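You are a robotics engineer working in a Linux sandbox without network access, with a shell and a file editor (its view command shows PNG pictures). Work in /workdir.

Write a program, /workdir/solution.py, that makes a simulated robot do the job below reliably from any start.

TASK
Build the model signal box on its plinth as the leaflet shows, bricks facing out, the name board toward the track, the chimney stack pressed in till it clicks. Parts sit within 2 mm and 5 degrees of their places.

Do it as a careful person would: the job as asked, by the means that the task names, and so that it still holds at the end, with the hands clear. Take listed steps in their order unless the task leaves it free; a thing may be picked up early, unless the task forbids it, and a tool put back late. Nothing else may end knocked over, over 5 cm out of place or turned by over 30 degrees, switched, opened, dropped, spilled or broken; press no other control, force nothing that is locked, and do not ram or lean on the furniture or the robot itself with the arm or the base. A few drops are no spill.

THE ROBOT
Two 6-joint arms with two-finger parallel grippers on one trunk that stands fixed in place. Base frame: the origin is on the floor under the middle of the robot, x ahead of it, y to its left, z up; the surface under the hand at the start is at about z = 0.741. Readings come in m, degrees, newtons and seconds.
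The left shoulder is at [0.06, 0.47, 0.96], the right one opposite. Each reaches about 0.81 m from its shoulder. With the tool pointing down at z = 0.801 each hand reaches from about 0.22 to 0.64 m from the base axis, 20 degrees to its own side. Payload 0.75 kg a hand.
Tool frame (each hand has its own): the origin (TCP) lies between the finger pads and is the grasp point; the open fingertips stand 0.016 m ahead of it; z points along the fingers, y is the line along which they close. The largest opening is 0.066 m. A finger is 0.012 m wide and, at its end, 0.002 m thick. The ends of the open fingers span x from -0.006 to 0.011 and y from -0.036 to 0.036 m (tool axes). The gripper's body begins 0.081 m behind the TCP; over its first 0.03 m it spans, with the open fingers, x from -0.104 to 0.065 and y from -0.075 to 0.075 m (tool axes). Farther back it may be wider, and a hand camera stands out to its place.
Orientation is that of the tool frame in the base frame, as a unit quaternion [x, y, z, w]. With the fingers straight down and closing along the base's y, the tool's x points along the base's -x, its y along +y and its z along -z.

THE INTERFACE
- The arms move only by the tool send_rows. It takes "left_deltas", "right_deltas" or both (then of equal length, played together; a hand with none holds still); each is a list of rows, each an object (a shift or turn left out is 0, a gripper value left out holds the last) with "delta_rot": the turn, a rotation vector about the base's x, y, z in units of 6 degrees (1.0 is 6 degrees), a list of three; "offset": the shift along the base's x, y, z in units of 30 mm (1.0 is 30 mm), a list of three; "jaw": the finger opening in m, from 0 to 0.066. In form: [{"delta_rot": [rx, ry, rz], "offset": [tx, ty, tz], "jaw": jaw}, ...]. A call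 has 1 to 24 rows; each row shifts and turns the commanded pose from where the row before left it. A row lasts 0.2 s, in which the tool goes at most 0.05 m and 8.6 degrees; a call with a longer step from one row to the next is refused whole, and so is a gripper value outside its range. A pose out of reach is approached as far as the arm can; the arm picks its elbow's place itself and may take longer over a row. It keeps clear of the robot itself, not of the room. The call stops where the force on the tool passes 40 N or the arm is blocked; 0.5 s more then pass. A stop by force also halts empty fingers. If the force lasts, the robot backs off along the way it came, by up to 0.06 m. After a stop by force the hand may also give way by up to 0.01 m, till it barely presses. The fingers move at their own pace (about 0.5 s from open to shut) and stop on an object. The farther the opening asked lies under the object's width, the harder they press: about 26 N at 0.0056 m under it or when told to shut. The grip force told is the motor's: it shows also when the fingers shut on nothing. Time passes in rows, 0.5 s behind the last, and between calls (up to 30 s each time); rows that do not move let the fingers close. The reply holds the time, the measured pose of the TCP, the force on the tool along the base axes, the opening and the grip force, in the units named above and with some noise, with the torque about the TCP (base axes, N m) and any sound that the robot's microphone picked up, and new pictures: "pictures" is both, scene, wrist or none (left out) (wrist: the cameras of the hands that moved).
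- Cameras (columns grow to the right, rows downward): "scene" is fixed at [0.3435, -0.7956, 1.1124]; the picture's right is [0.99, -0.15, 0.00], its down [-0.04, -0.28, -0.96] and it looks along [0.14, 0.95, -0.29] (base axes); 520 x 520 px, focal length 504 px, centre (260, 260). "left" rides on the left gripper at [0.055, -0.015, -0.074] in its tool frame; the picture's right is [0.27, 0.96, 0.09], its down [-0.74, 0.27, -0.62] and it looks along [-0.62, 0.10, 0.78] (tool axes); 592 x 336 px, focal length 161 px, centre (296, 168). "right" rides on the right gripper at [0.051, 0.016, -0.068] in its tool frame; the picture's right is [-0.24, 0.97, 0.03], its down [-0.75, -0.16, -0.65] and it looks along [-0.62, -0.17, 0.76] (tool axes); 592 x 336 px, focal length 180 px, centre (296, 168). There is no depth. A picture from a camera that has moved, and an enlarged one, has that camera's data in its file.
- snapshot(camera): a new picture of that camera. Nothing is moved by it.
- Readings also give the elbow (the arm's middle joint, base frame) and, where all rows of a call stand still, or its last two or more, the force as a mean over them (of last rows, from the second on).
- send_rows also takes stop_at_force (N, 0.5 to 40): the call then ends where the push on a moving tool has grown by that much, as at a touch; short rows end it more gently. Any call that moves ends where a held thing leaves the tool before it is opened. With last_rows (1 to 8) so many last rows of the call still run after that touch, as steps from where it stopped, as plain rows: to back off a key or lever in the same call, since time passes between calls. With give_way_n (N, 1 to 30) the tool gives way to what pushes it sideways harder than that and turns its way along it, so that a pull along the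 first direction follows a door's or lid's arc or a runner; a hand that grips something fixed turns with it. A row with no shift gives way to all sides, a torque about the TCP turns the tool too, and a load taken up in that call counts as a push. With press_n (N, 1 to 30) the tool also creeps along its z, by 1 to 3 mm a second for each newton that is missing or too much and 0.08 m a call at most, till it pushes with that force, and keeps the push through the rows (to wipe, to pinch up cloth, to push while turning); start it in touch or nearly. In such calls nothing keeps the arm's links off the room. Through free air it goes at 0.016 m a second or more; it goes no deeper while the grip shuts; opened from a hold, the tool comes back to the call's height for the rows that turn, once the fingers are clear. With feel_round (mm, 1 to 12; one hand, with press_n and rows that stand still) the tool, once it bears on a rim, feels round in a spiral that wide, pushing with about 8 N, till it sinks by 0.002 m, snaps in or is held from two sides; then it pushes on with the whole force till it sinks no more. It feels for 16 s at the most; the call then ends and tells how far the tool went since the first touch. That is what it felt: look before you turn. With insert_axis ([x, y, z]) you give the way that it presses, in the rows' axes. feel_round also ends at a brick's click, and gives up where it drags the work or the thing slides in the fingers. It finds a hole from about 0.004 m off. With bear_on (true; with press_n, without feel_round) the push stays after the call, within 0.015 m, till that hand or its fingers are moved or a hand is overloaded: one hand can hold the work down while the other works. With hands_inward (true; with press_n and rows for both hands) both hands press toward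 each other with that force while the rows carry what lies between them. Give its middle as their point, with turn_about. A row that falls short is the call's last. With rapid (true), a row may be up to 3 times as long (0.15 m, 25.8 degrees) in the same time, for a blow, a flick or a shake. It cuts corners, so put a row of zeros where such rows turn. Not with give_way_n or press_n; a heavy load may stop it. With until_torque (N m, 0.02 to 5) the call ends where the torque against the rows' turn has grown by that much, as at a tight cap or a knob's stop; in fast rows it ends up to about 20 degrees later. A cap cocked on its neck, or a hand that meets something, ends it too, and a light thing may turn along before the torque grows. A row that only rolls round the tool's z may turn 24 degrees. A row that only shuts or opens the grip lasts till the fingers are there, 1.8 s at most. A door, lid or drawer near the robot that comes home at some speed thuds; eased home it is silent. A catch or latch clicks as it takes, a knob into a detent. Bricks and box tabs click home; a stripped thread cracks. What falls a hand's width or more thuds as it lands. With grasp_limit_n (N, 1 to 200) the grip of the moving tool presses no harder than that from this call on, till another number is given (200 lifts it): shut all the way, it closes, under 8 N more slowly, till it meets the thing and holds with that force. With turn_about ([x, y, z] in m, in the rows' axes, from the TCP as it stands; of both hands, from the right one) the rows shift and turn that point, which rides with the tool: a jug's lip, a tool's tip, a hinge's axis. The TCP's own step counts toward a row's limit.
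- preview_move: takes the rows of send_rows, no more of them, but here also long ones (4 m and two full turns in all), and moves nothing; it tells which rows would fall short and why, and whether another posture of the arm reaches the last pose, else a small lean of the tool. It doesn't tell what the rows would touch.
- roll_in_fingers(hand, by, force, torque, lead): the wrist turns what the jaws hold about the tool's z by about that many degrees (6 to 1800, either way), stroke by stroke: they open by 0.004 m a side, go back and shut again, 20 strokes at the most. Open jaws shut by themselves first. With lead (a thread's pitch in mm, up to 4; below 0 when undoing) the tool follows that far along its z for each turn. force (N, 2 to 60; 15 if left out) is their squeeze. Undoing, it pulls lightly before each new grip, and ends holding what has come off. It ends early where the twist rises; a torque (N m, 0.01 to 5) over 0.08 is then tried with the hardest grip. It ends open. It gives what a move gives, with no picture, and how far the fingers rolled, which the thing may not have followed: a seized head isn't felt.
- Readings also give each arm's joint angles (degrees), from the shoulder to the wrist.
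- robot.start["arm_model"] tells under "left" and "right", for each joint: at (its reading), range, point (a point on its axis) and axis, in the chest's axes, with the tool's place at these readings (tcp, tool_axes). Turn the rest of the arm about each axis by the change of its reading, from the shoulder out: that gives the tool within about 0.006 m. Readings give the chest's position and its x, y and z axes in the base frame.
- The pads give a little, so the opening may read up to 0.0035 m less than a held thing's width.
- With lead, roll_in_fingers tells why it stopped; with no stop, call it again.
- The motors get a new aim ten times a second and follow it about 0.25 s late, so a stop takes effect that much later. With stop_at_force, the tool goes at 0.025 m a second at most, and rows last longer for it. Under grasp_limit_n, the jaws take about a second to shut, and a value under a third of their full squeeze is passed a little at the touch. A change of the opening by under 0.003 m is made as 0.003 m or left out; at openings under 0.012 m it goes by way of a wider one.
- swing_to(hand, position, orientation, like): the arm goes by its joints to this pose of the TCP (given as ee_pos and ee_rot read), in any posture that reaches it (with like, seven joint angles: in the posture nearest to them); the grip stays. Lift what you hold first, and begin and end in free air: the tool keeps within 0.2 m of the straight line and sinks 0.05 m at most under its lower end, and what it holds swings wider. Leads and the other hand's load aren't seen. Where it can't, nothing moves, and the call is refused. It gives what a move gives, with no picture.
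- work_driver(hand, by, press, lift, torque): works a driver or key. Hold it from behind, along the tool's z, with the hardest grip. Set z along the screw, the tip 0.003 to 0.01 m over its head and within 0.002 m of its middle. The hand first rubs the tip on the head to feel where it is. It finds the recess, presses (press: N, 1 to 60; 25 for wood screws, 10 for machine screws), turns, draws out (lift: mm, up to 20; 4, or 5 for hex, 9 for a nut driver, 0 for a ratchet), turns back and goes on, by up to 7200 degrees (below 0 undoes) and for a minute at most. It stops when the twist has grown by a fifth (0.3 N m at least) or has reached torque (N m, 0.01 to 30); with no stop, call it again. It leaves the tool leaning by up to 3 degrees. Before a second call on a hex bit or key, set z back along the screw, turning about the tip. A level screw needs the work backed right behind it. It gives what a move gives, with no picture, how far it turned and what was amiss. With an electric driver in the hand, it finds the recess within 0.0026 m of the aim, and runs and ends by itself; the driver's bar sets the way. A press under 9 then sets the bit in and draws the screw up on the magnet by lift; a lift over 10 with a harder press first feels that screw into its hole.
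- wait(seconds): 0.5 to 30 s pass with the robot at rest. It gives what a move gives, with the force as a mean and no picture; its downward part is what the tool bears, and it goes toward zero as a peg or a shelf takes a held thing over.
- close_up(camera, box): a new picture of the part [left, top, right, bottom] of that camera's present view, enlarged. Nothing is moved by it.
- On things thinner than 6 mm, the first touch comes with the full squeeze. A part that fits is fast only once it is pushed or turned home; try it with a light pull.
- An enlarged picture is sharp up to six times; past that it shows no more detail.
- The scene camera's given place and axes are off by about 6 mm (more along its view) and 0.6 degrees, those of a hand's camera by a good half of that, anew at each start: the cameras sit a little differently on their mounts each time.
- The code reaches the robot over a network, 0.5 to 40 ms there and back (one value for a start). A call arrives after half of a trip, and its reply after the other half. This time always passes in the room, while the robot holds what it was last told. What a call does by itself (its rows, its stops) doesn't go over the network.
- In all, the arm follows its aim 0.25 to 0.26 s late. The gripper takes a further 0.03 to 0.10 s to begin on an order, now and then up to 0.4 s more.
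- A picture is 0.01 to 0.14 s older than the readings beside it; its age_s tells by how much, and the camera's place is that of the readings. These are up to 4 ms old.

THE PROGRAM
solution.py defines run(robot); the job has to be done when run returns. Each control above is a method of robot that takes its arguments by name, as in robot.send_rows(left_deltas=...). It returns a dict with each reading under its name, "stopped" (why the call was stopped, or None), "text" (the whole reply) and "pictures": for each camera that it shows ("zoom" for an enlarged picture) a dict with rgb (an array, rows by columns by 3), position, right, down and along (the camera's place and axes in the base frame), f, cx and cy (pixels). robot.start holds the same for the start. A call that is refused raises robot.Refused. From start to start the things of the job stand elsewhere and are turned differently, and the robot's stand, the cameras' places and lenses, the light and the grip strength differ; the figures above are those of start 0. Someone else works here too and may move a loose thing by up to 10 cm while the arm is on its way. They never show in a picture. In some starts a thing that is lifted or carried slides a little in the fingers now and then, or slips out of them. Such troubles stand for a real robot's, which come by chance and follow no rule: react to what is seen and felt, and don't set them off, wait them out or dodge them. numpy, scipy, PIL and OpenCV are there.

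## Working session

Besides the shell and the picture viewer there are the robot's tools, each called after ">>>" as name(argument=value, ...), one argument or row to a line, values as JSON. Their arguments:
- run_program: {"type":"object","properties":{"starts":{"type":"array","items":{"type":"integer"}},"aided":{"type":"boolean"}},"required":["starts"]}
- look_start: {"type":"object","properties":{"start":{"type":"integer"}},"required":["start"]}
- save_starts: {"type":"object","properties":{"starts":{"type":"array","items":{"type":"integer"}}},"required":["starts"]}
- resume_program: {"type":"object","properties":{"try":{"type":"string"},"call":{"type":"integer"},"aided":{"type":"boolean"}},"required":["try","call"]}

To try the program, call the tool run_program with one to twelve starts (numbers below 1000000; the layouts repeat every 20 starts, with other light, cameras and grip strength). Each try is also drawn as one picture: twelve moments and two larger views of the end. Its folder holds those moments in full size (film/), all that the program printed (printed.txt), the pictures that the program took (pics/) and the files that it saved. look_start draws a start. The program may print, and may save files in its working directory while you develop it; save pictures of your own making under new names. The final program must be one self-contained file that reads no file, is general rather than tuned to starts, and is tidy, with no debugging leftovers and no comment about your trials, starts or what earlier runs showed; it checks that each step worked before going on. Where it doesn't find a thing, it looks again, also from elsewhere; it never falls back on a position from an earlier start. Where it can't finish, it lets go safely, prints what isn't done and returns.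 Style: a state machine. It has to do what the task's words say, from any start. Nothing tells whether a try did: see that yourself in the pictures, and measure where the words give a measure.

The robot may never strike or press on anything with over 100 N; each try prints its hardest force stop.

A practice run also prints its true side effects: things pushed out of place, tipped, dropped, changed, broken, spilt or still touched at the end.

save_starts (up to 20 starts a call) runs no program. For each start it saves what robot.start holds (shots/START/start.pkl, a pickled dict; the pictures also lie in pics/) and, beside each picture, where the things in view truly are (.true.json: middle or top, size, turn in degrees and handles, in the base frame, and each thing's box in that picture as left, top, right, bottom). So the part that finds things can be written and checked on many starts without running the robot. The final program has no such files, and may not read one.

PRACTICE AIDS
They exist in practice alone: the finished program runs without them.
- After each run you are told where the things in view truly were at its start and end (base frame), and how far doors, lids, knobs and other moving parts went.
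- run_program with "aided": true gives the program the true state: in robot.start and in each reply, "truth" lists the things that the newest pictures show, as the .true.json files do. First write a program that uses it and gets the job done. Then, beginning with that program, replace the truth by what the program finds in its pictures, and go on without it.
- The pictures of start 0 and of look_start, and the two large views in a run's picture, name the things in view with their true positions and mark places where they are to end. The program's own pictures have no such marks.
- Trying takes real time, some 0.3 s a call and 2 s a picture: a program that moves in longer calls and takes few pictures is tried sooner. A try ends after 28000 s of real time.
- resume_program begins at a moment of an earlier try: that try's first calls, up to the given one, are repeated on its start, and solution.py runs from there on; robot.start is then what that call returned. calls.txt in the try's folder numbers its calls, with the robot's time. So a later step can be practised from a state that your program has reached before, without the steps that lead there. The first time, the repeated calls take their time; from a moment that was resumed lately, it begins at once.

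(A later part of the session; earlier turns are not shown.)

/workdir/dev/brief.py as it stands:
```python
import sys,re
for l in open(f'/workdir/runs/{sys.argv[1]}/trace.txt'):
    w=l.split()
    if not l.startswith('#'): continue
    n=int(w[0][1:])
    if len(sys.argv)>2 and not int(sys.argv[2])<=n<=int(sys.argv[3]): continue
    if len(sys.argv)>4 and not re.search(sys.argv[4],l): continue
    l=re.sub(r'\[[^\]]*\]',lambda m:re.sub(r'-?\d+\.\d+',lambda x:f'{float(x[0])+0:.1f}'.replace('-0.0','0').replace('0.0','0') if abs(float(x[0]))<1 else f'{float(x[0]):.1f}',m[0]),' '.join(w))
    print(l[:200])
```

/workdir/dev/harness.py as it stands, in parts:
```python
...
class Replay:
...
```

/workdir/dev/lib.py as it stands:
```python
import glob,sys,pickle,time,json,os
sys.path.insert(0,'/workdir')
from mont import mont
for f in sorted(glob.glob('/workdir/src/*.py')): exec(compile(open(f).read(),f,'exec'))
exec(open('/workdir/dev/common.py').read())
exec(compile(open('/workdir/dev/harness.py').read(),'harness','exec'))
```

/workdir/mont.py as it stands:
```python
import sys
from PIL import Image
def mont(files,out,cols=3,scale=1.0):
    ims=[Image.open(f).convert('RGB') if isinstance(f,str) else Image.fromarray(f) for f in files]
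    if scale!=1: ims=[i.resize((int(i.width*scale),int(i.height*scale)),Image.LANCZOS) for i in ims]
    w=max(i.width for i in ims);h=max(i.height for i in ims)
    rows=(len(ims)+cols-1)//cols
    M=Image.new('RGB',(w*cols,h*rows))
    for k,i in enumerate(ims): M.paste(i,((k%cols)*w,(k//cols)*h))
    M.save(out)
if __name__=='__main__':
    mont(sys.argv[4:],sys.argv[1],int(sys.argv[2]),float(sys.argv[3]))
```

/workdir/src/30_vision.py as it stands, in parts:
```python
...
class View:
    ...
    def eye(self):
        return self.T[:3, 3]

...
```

```bash
cd /workdir && python dev/brief.py 016_start19 88 340 | cut -c1-170 | head -100; ls runs/016_start19/*lost* runs/016_start13/*lost*
```

```text
#91 scene 0.71 [-8.4 -1.0 15.6 -0.2 0.3 0]
#91 STATE SURVEY flue wall t 102 cpu 15
#165 TRUTH {'name': 'flue wall', 'centre': [0.4, 0.2, 0.8], 'size': [0.1, 0, 0], 'yaw': -90.0, 'tilt': 3, 'foot_top_z': [0.8, 0.8]}
#165 STATE INSPECT flue wall t 204 cpu 25
#174 inspect flue wall 0.13 0.62 tilt 3
#174 ===== flue wall left 0.75 lean 7.85 [-0.8 0 28.4]
#174 STATE PICK flue wall t 216 cpu 27
#178 refine flue wall 0.66 40.73 [0.3 -1.0 0.2 0.5 1.0 -0.2] score [0.2]
#180 lower 28 [0.2 -1.9 -0.8 0.2 -0.1 0.4] 4.20
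#181 refine flue wall 0.75 85.91 [0 0 0.4 0.2 -0.7 0.1] score [0.2 0.3]
#183 lower 16 [0.3 -0.4 -0.6 0.2 0.1 -0.3] 4.40
#184 lower 6 [-0.1 0.6 -1.2 0.3 0.2 -0.1] 3.90
#185 lower 0 [0.3 0.4 0.1 0.1 0.1 0.1] 3.80
#186 closed 2.20 3.15 24.30
#190 measure 0.79 99.16 [1.4 0.2 0 -0.1 0.2 0.1]
#190 grip vs plan [1.0 0 -2.1 0.1 0.1 -0.2]
#190 STATE INSERT flue wall t 232 cpu 28
#190 -- attempt 0 (1, 1) 0.00 4
#193 go [66.4 -8.9 1.8 0.6] togo [0.6 1.4] depths [-20.3 -20.8 -23.0 -23.5] err [0.7 -0.1 0.2] Fz 3.50
#194 go [58.9 -8.9 1.8 0.5] togo [1.8 1.9] depths [-12.8 -13.3 -15.5 -16.0] err [-0.5 -0.6 1.7] Fz 4.20
#196 slid 0.76 [0.1 0 0] reg 0.98 [-0.7 -0.1 0.2] 0.75 [0 0 0]
#196 measure 0.93 104.11 [-1.9 0.7 0 0.1 -0.1 -1.1]
#196 SEEN [59.1 -9.2 0.7 0.6] togo [-1.0 2.4] depths [-13.8 -14.3 -14.8 -15.3] Fz 4.20
#197 go [53.4 -8.7 1.9 0.5] togo [1.4 0.6] depths [-7.3 -7.8 -10.0 -10.5] err [-0.1 0.7 0.2] Fz -3.10
#198 go [49.9 -9.0 2.0 0.6] togo [1.2 0.3] depths [-3.7 -4.2 -6.6 -7.0] err [0.1 0.9 -0.8] Fz 4.10
#199 go [48.6 -8.8 1.8 0.5] togo [1.2 0.3] depths [-2.5 -3.0 -5.1 -5.6] err [0.1 1.0 -0.2] Fz -0.40
#200 go [45.4 -8.9 2.3 0.6] togo [1.5 2.1] depths [1.1 0.6 -2.3 -2.8] err [-0.2 -0.8 0.4] Fz 5.90
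#201 go [44.8 -9.0 2.2 0.6] togo [0.5 1.0] depths [1.6 1.1 -1.7 -2.2] err [-0.8 -1.4 1.5] Fz -2.70
#202 go [45.0 -9.2 2.4 0.5] togo [0.4 0.6] depths [1.6 1.1 -1.9 -2.4] err [-1.4 -2.0 2.1] Fz -1.60
#203 go [45.5 -9.3 2.6 0.4] togo [-0.3 -0.3] depths [1.1 0.6 -2.6 -3.1] err [-1.2 -1.5 2.6] Fz -0.60
#204 go [45.4 -9.4 2.4 0.3] togo [-0.3 -0.4] depths [1.1 0.6 -2.4 -2.9] err [-1.3 -1.6 2.1] Fz 2.80
#206 slid 0.74 [0.1 0 0] reg 0.98 [-0.7 -0.2 0.2] 0.78 [0 0.1 0.1]
#206 measure 0.89 105.20 [0 0 0 0.1 -0.2 -1.8]
#206 SEEN [45.4 -9.4 0.6 0.3] togo [-1.5 -0.3] depths [-0.2 -0.7 -1.0 -1.5] Fz 2.80
#207 go [65.0 -8.8 1.7 0.3] togo [0.9 0.4] depths [-19.0 -19.4 -21.4 -21.9] err [0.3 1.0 -1.3] Fz -7.10
#207 -- attempt 1 (-1, 1) 0.00 4
#209 go [66.7 -9.2 -2.0 -0.3] togo [2.0 2.5] depths [-20.5 -21.0 -23.3 -23.8] err [0.7 -1.0 0.5] Fz 3.40
#210 go [56.9 -9.2 -2.0 -0.5] togo [1.4 1.8] depths [-10.7 -11.2 -13.6 -14.1] err [0.1 -0.5 -0.3] Fz 4.60
#212 slid 0.76 [0.1 0 0] reg 0.98 [-0.7 -0.1 0.3] 0.76 [0 0.1 0]
#212 measure 0.84 102.27 [0 0 0 -0.1 0.2 -0.1]
#212 SEEN [56.8 -9.1 -2.1 -0.4] togo [1.4 1.8] depths [-10.5 -11.0 -13.6 -14.1] Fz 4.60
#213 go [53.1 -8.9 -2.1 -0.5] togo [1.3 1.9] depths [-6.8 -7.3 -9.8 -10.3] err [0 -0.6 -0.1] Fz 4.30
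#214 go [52.2 -9.1 -1.8 -0.6] togo [0 1.2] depths [-6.1 -6.6 -8.7 -9.2] err [-1.3 0 1.5] Fz -0.90
#215 go [48.0 -9.0 -1.9 -0.3] togo [1.2 1.6] depths [-1.8 -2.3 -4.5 -5.0] err [-0.1 -0.1 -0.8] Fz 3.30
#216 go [45.5 -9.0 -2.0 -0.7] togo [1.3 0.4] depths [0.8 0.3 -2.1 -2.6] err [0 0.8 0.4] Fz 3.80
#217 go [42.8 -8.9 -2.1 -0.4] togo [0.6 0.4] depths [3.5 3.0 0.4 -0.1] err [0.9 -0.8 -0.9] Fz 0.80
#218 go [41.1 -8.9 -2.0 -0.3] togo [0.3 0.3] depths [5.2 4.7 2.2 1.7] err [1.3 -1.1 0.2] Fz 4.50
#220 slid 0.74 [0.1 0 0] reg 0.97 [-0.7 -0.2 0.4] 0.77 [0 0.1 0.1]
#220 measure 0.87 101.34 [0 0 0 0.1 0.1 0.1]
#220 SEEN [41.0 -8.9 -2.0 -0.1] togo [0.5 0.5] depths [5.2 4.7 2.3 1.8] Fz 4.50
#222 go [36.1 0.1 0.2 0.2] togo [0.9 -0.2] depths [8.3 8.3 8.5 8.6] err [0.9 0.3 -0.9] Fz -0.70
#224 slid 0.76 [-0.1 -0.1 0] reg 0.98 [-0.6 -0.1 0.1] 0.78 [0 0.1 0]
#224 measure 0.90 98.49 [0 0 0 0 0 -0.3]
#224 SEEN [36.4 0.1 -0.1 0.1] togo [0.8 -0.3] depths [8.2 8.2 8.0 8.0] Fz -0.70
#225 go [26.3 0.2 -0.2 -0.2] togo [0.4 -0.3] depths [18.4 18.4 18.1 18.1] err [0.4 0.2 -0.1] Fz 3.90
#227 slid 0.77 [0 0 0] reg 0.97 [-0.6 -0.1 0.2] 0.79 [0 0 0]
#227 measure 0.89 92.36 [0 0 0 0.1 0.1 -0.1]
#227 SEEN [26.1 0.1 -0.3 -0.1] togo [0.5 -0.2] depths [18.6 18.7 18.3 18.3] Fz 3.90
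#228 go [17.0 0.1 -0.1 -0.2] togo [-0.2 -0.2] depths [27.6 27.6 27.5 27.5] err [-0.2 0 0.9] Fz 4.80
#230 slid 0.73 [0.1 0 0] reg 0.96 [-0.6 -0.1 0.1] 0.77 [0 0.1 0.1]
#230 measure 0.86 83.29 [0 -0.1 0 0 -0.1 0]
#230 SEEN [17.0 0.1 -0.1 -0.3] togo [-0.1 -0.2] depths [27.6 27.6 27.5 27.5] Fz 4.80
#231 go [7.8 0.2 -0.2 -0.1] togo [-0.2 -0.2] depths [36.8 36.8 36.6 36.6] err [-0.2 0.1 0.9] Fz 3.50
#233 slid 0.74 [0.1 0 0] reg 0.95 [-0.7 -0.1 0.1] 0.78 [0 0 0.1]
#233 measure 0.88 71.66 [0 0.2 0 0 0 0]
#233 SEEN [8.0 0.2 -0.2 -0.1] togo [-0.1 -0.2] depths [36.6 36.6 36.4 36.4] Fz 3.50
#234 go [1.2 0.2 -0.2 0] togo [0.4 -0.4] depths [43.5 43.5 43.2 43.2] err [0.4 0.4 1.7] Fz 5.30
#236 slid 0.75 [0 0 0] reg 0.94 [-0.7 0 0.1] 0.78 [0 0.1 0]
#236 measure 0.95 60.36 [0 -0.6 0.1 -0.2 0 0.7]
#236 SEEN [0.5 0.4 0.5 0] togo [-0.1 -0.5] depths [43.6 43.7 44.4 44.4] Fz 5.30
#240 STATE CHECK flue wall t 304 cpu 33
#243 slid 0.80 [-0.1 0 0] reg 0.87 [-0.4 0 0.4] 0.77 [0 0 0]
#243 SEATED flue wall 0.93 90.50 0.23 [0.1 0.6 0.1 1.1 0.1 -0.1]
#243 STATE INSPECT two-window wall t 308 cpu 33
#249 inspect two-window wall 0.41 0.57 tilt 0
#249 ===== two-window wall left 0.74 lean 7.93 [0.8 0 28.4]
#249 STATE PICK two-window wall t 316 cpu 35
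#252 refine two-window wall 0.84 71.47 [2.1 2.3 -0.2 -0.6 -0.5 0] score [0.3]
#254 lower 28 [-1.7 1.2 -1.0 0.2 0.1 -0.1] 4.40
#255 refine two-window wall 0.66 200.79 [-0.2 0.8 -0.4 0.5 0.4 -0.1] score [0.3 0.3]
#257 lower 16 [1.8 -0.8 1.0 0 -0.4 0] 0.80
#258 lower 6 [-0.6 -0.6 0.9 -0.3 -0.2 -0.1] 5.10
#259 lower 0 [-0.7 1.1 0.1 0.2 0.2 0.2] 1.80
#260 closed 2.20 3.15 23.90
#264 measure 0.73 185.94 [-3.1 -0.8 0 -0.6 0.3 0.6]
#264 grip vs plan [-4.5 -0.1 1.1 -0.5 0.3 -0.1]
#264 STATE INSERT two-window wall t 332 cpu 36
#264 -- attempt 0 (1, -1) 0.00 4
#266 go [64.8 8.7 2.4 -0.2] togo [2.9 1.8] depths [-18.2 -18.7 -21.7 -22.2] err [-1.6 0.3 -1.5] Fz 2.40
#267 go [57.5 8.9 2.2 -0.5] togo [1.9 0.7] depths [-11.1 -11.6 -14.4 -14.9] err [-0.6 -0.7 0.3] Fz 3.90
#269 slid 0.81 [0.1 0 0] reg 0.94 [-0.1 0.1 0.3] 0.76 [0 0.1 0]
#269 measure 0.75 173.30 [-0.4 0.2 -0.3 0.2 0 0.9]
#269 SEEN [57.4 8.6 3.2 -0.5] togo [2.1 0.3] depths [-10.3 -10.8 -14.9 -15.4] Fz 3.90
#270 go [55.5 8.9 2.0 -0.9] togo [0.7 -0.1] depths [-9.3 -9.8 -12.3 -12.7] err [0.7 -1.1 2.3] Fz -2.50
#271 go [51.7 9.2 1.6 -0.8] togo [0.5 1.2] depths [-5.8 -6.3 -8.1 -8.6] err [0.8 0.1 1.0] Fz 4.40
#272 go [50.2 9.2 1.9 -0.3] togo [1.2 2.0] depths [-4.0 -4.5 -6.8 -7.3] err [0.1 0.5 1.4] Fz 1.70
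#273 go [46.9 9.1 1.8 -0.3] togo [0.6 2.2] depths [-0.8 -1.3 -3.4 -3.9] err [0.7 0.7 1.8] Fz 4.90
#274 go [46.9 9.1 1.8 -0.2] togo [0.4 2.2] depths [-0.8 -1.3 -3.4 -3.9] err [-0.8 2.4 2.4] Fz 4.90
#275 go [46.5 9.1 1.8 -0.1] togo [0.2 2.3] depths [-0.5 -1.0 -3.1 -3.6] err [-1.2 3.9 2.1] Fz 8.70
#276 go [46.5 9.2 1.7 -0.5] togo [-1.4 -0.9] depths [-0.4 -0.9 -2.9 -3.5] err [0.1 2.5 2.0] Fz 1.30
runs/016_start13/v0413_lost.jpg
runs/016_start13/v0422_lost.jpg
runs/016_start13/v0431_lost.jpg
runs/016_start13/v0440_lost.jpg
runs/016_start13/v0449_lost.jpg
runs/016_start13/v0458_lost.jpg
runs/016_start19/v0393_lost.jpg
runs/016_start19/v0412_lost.jpg
runs/016_start19/v0421_lost.jpg
runs/016_start19/v0430_lost.jpg
runs/016_start19/v0439_lost.jpg
runs/016_start19/v0448_lost.jpg
```

```bash
cd /workdir && python dev/brief.py 016_start19 276 400 'slid|SEEN|attempt|measure' | cut -c1-130 | head -60; python dev/brief.py 016_start13 100 420 'attempt|SEATED'; python -c "
from mont import mont
mont(['runs/016_start19/v0269_held.jpg','runs/016_start19/v0393_lost.jpg','runs/016_start19/v0264_held.jpg','runs/016_start13/v0413_lost.jpg'],'/tmp/a.png',2,0.85)"
```

```text
#278 slid 0.81 [0.2 0 0] reg 0.96 [-0.1 0.1 0.5] 0.76 [0.1 0.1 0]
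#278 measure 0.75 177.85 [0.9 -0.8 0.2 -0.2 0 -0.7]
#278 SEEN [45.4 9.6 1.0 -0.3] togo [-0.9 -0.4] depths [0.1 -0.4 -1.3 -1.8] Fz 1.30
#279 -- attempt 1 (1, -1) 0.00 4
#284 slid 0.82 [-0.1 0 0] reg 0.96 [-0.1 0 0.2] 0.75 [0 0.1 -0.1]
#284 measure 0.70 173.16 [-0.7 0.4 -0.3 -0.1 0.1 -0.5]
#284 SEEN [58.2 8.8 1.5 -0.9] togo [0.7 1.0] depths [-12.3 -12.8 -14.5 -15.0] Fz 4.30
#292 slid 0.80 [0.3 0 0] reg 0.96 [0 0 0.6] 0.76 [0 0.1 0]
#292 measure 0.71 179.87 [0.7 -0.3 0.3 0.3 0 0.2]
#292 SEEN [45.7 9.1 2.0 -0.1] togo [-0.3 0.9] depths [0.6 0.1 -2.4 -2.9] Fz -3.20
#293 -- attempt 2 (1, -1) 0.00 4
#298 slid 0.77 [-0.3 0 0] reg 0.95 [-0.6 0.1 -0.1] 0.73 [0.1 0 -0.1]
#298 measure 0.73 170.17 [-0.8 0.7 -0.2 0 -0.1 0.4]
#298 SEEN [57.2 8.9 2.3 -0.6] togo [1.1 1.0] depths [-10.8 -11.3 -14.2 -14.6] Fz 2.50
#308 slid 0.82 [0.3 0 0.1] reg 0.97 [-0.1 0.1 0.3] 0.75 [0 0.1 0]
#308 measure 0.76 176.84 [0 -0.3 0.1 -0.3 -0.1 -0.9]
#308 SEEN [45.9 9.5 1.0 0.1] togo [0.5 2.7] depths [-0.4 -0.9 -1.8 -2.4] Fz 5.40
#312 slid 0.81 [0.1 0 0] reg 0.96 [-0.1 0 0.3] 0.76 [0 0.1 0]
#312 measure 0.73 180.42 [0.7 -0.4 0.1 0.2 0.1 -0.1]
#312 SEEN [46.1 8.8 1.9 -0.3] togo [-0.6 0.3] depths [0 -0.5 -2.7 -3.2] Fz -3.30
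#313 -- attempt 3 (1, -1) 0.00 4
#318 slid 0.82 [0 0 0] reg 0.94 [-0.1 0 0.3] 0.75 [0.1 0.2 -0.1]
#318 measure 0.74 172.10 [-0.4 0.5 -0.1 0.5 0 -1.0]
#318 SEEN [58.4 8.4 1.0 -0.5] togo [-0.9 1.9] depths [-12.9 -13.3 -14.4 -14.8] Fz 4.30
#327 slid 0.80 [0.2 0 0] reg 0.95 [0 0 0.4] 0.76 [0 0.1 0]
#327 measure 0.76 178.12 [-0.5 0.2 0.1 -0.4 -0.1 -0.9]
#327 SEEN [46.1 9.7 0.9 -0.9] togo [-4.1 -3.5] depths [-0.6 -1.1 -2.0 -2.5] Fz 2.30
#328 -- attempt 4 (-1, 1) 0.00 4
#333 slid 0.81 [-0.1 0 0] reg 0.97 [-0.1 0.1 0.1] 0.75 [0.1 0.1 -0.1]
#333 measure 0.74 188.31 [1.6 -1.1 0.2 0.2 0.2 -0.6]
#333 SEEN [54.9 -9.4 -2.6 -0.4] togo [-0.2 2.0] depths [-8.2 -8.8 -12.0 -12.5] Fz 3.10
#343 slid 0.83 [-1.6 -0.2 0] reg 0.98 [-0.1 0.1 0.1] 0.76 [0 0 -0.1]
#343 measure 0.77 191.22 [0 0.1 0 -0.3 0 1.5]
#343 SEEN [44.4 -8.9 -0.5 -1.4] togo [2.1 1.3] depths [0.8 0.3 -0.1 -0.5] Fz 1.90
#349 slid 0.82 [-0.9 -0.1 0] reg 0.97 [-0.1 0.1 0.3] 0.76 [0.1 0 -0.1]
#349 measure 0.75 188.59 [-0.1 0.1 0 -0.1 -0.1 -0.1]
#349 SEEN [43.0 -8.8 -2.4 -1.1] togo [2.7 1.1] depths [3.5 3.1 0 -0.5] Fz -3.60
#355 slid 0.82 [-0.7 -0.2 0] reg 0.96 [0 0.1 0.3] 0.76 [0 0.1 -0.1]
#355 measure 0.74 194.96 [0 0.1 0 0.2 0.2 -1.2]
#355 SEEN [42.2 -9.4 -3.2 -0.7] togo [2.8 1.9] depths [4.9 4.4 0.2 -0.3] Fz 3.10
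#356 -- attempt 5 (-1, 1) 0.00 4
#361 slid 0.80 [0.1 -0.1 0] reg 0.97 [-0.1 0.1 0.4] 0.75 [0.1 0.2 -0.1]
#361 measure 0.74 187.69 [0 -0.1 0 0.1 -0.2 -0.4]
#361 SEEN [56.4 -9.3 -2.5 -1.0] togo [2.1 4.2] depths [-9.8 -10.3 -13.5 -14.0] Fz 4.60
#371 slid 0.82 [-1.4 -0.1 0] reg 0.97 [-0.3 0.1 0.4] 0.76 [0.1 0 -0.1]
#371 measure 0.78 191.01 [-0.3 -0.4 -0.1 0.8 0.1 -0.7]
#371 SEEN [43.6 -9.7 -3.0 -1.1] togo [3.6 1.6] depths [3.4 2.9 -1.0 -1.6] Fz -2.00
#377 slid 0.82 [0.1 0 0] reg 0.98 [-0.1 0 0.2] 0.76 [0.1 0.1 -0.1]
#377 measure 0.74 193.10 [0.2 0.4 0.1 -0.8 0.2 0.8]
#377 SEEN [41.7 -8.2 -1.2 -0.3] togo [-0.7 0.1] depths [3.9 3.5 2.2 1.8] Fz 0.00
#381 slid 0.81 [0.1 0 0] reg 0.95 [-0.2 0.1 0.5] 0.76 [0.1 0.2 -0.1]
#381 measure 0.76 184.41 [-0.1 -0.2 0 0.5 -0.3 -0.1]
#381 SEEN [37.1 -0.3 0.4 -0.1] togo [0.2 -0.2] depths [7.2 7.2 7.8 7.7] Fz -2.80
#384 slid 0.80 [0.3 0 0] reg 0.96 [-0.2 -0.1 0.3] 0.78 [0.1 0.4 -0.1]
#384 measure 0.73 181.42 [-0.1 0 -0.1 0.2 -0.1 -0.2]
#384 SEEN [28.9 -0.1 0.2 0.1] togo [0.3 0.6] depths [15.5 15.5 15.8 15.8] Fz 4.50
#387 slid 0.82 [0.1 0.1 0] reg 0.97 [-0.1 0 0.2] 0.78 [0.1 0.5 -0.2]
#387 measure 0.75 175.69 [0.1 -0.1 0 -0.1 0.1 0.1]
#387 SEEN [21.6 0 0.3 0.1] togo [0.1 -0.1] depths [22.6 22.6 23.1 23.1] Fz 4.90
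#390 slid 0.72 [0.4 0.2 0.1] reg 0.95 [-0.2 -0.3 -0.2] 0.73 [0.4 0.9 -0.5]
#186 -- attempt 0 (-1, 1) 0.00 4
#227 SEATED flue wall 0.94 84.52 0.24 [-0.1 0.4 0.1 0.8 0 -0.1]
#250 -- attempt 0 (1, -1) 0.00 4
#263 -- attempt 1 (1, -1) 0.00 4
#304 SEATED two-window wall 0.73 201.85 0.50 [0 0.2 1.0 0.7 0.3 0.1]
#327 -- attempt 0 (-1, 1) 6.00 2
#367 SEATED one-window wall 0.81 76.51 0.50 [-0.2 0.6 0.1 0.8 -0.2 -0.4]
#393 -- attempt 0 (-1, -1) 6.00 4
#417 -- attempt 0 (-1, -1) 6.00 4
```

View /tmp/a.png

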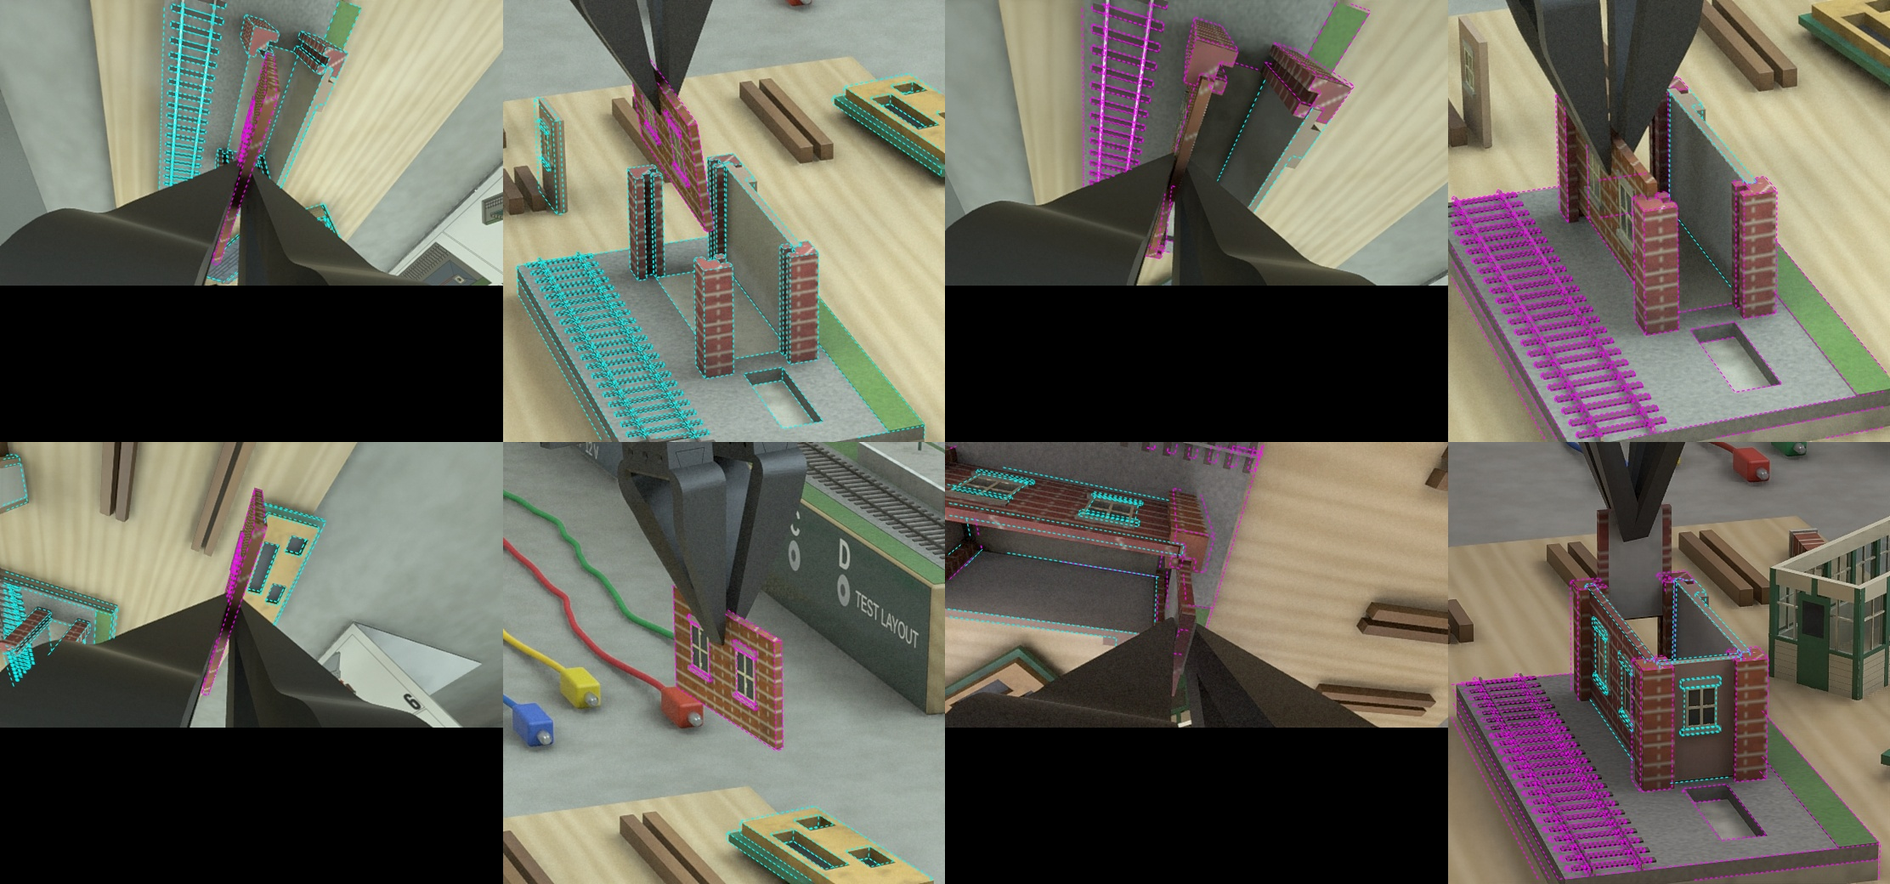

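```bash
cd /workdir/dev && export OMP_NUM_THREADS=1 && cat > t15.py <<'E'
from lib import *
d=sys.argv[1];r=Replay(d);ims=[]
for n,k,a,rep in r.log:
    if k=='close_up' and a['camera']=='scene' and int(sys.argv[2])<=n<=int(sys.argv[3]):
        p=rep['pictures']['zoom'];im=cv2.imdecode(p['rgb'],1);b=a['box'];s=r.start['pictures']['scene'];z=p['f']/s['f']
        print(n,b,b[2]-b[0],b[3]-b[1],im.shape,round(z,3),round(520/z,2),round(s['cx']-p['cx']/z,2),round(s['cy']-p['cy']/z,2),p['position'],np.round(p['along'],4).tolist(),rep['chest position'])
E
python t15.py 016_start19 360 425; python t15.py 016_start13 395 425
```

```text
Traceback (most recent call last):
  File "/workdir/dev/t15.py", line 6, in <module>
    print(n,b,b[2]-b[0],b[3]-b[1],im.shape,round(z,3),round(520/z,2),round(s['cx']-p['cx']/z,2),round(s['cy']-p['cy']/z,2),p['position'],np.round(p['along'],4).tolist(),rep['chest position'])
                                                                                                                                                                         ~~~^^^^^^^^^^^^^^^^^^
KeyError: 'chest position'
Traceback (most recent call last):
  File "/workdir/dev/t15.py", line 6, in <module>
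    print(n,b,b[2]-b[0],b[3]-b[1],im.shape,round(z,3),round(520/z,2),round(s['cx']-p['cx']/z,2),round(s['cy']-p['cy']/z,2),p['position'],np.round(p['along'],4).tolist(),rep['chest position'])
                                                                                                                                                                         ~~~^^^^^^^^^^^^^^^^^^
KeyError: 'chest position'
```

```bash
cd /workdir/dev && export OMP_NUM_THREADS=1 && sed -i "s/,rep\['chest position'\])/)/" t15.py && python t15.py 016_start19 360 425; python t15.py 016_start13 395 425
```

```text
361 [193, 203, 291, 301] 98 98 (520, 520, 3) 5.306 98.0 193.0 203.01 [ 0.14 -0.78  1.19] [0.3069, 0.8475, -0.433]
371 [197, 209, 288, 301] 91 92 (520, 520, 3) 5.652 92.0 196.5 209.0 [ 0.14 -0.78  1.19] [0.3069, 0.8475, -0.433]
377 [197, 210, 287, 300] 90 90 (520, 520, 3) 5.778 90.0 197.0 210.0 [ 0.14 -0.78  1.19] [0.3069, 0.8475, -0.433]
381 [197, 211, 286, 300] 89 89 (520, 520, 3) 5.843 89.0 197.0 211.0 [ 0.14 -0.78  1.19] [0.3069, 0.8475, -0.433]
384 [199, 215, 285, 302] 86 87 (520, 520, 3) 5.977 87.0 198.5 215.0 [ 0.14 -0.78  1.19] [0.3069, 0.8475, -0.433]
387 [199, 217, 285, 304] 86 87 (520, 520, 3) 5.977 87.0 198.5 217.0 [ 0.14 -0.78  1.19] [0.3069, 0.8475, -0.433]
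390 [199, 220, 285, 307] 86 87 (520, 520, 3) 5.977 87.0 198.5 220.0 [ 0.14 -0.78  1.19] [0.3069, 0.8475, -0.433]
393 [199, 220, 286, 307] 87 87 (520, 520, 3) 5.977 87.0 199.0 220.0 [ 0.14 -0.78  1.19] [0.3069, 0.8475, -0.433]
397 [187, 179, 274, 266] 87 87 (520, 520, 3) 5.977 87.0 187.01 179.01 [ 0.14 -0.78  1.19] [0.3069, 0.8475, -0.433]
402 [193, 202, 292, 301] 99 99 (520, 520, 3) 5.253 99.0 193.01 202.01 [ 0.14 -0.78  1.19] [0.3069, 0.8475, -0.433]
412 [193, 201, 293, 301] 100 100 (520, 520, 3) 5.2 99.99 193.0 201.0 [ 0.14 -0.78  1.19] [0.3069, 0.8475, -0.433]
416 [189, 148, 275, 235] 86 87 (520, 520, 3) 5.977 87.0 188.49 148.01 [ 0.14 -0.78  1.19] [0.3069, 0.8475, -0.433]
421 [193, 201, 293, 301] 100 100 (520, 520, 3) 5.2 99.99 193.0 201.0 [ 0.14 -0.78  1.19] [0.3069, 0.8475, -0.433]
425 [186, 148, 273, 235] 87 87 (520, 520, 3) 5.977 87.0 186.0 148.01 [ 0.14 -0.78  1.19] [0.3069, 0.8475, -0.433]
398 [246, 256, 338, 348] 92 92 (520, 520, 3) 5.652 92.0 246.01 256.0 [ 0.24 -0.75  1.1 ] [0.1352, 0.9555, -0.2621]
406 [249, 263, 335, 350] 86 87 (520, 520, 3) 5.977 87.0 248.51 262.99 [ 0.24 -0.75  1.1 ] [0.1352, 0.9555, -0.2621]
410 [249, 264, 335, 351] 86 87 (520, 520, 3) 5.977 87.0 248.51 264.0 [ 0.24 -0.75  1.1 ] [0.1352, 0.9555, -0.2621]
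413 [249, 266, 335, 353] 86 87 (520, 520, 3) 5.977 87.0 248.51 266.01 [ 0.24 -0.75  1.1 ] [0.1352, 0.9555, -0.2621]
417 [243, 214, 329, 300] 86 86 (520, 520, 3) 6.047 85.99 243.0 214.01 [ 0.24 -0.75  1.1 ] [0.1352, 0.9555, -0.2621]
422 [246, 256, 339, 349] 93 93 (520, 520, 3) 5.592 93.0 246.0 255.99 [ 0.24 -0.75  1.1 ] [0.1352, 0.9555, -0.2621]
```

```bash
cd /workdir/dev && export OMP_NUM_THREADS=1 && cat > t16.py <<'E'
from lib import *
ims=[]
for d,ns,bx in (('016_start19',(361,393,402,421),(195,215)),('016_start13',(398,410,413,422),(248,262))):
  r=Replay(d);ref=None
  for n,k,a,rep in r.log:
    if n in ns:
        p=rep['pictures']['zoom'];im=cv2.imdecode(p['rgb'],1);s=r.start['pictures']['scene'];z=p['f']/s['f'];o=np.array([s['cx']-p['cx']/z,s['cy']-p['cy']/z])
        w=cv2.warpAffine(im,np.c_[np.eye(2)*5/z,(o-bx)*5],(460,460));g=w[...,1]
        if ref is None: ref=g
        else: ims.append(np.dstack([ref,g,g]))
mont(ims,'/tmp/a.png',3,1)
E
python t16.py
```

```text
(no output)
```

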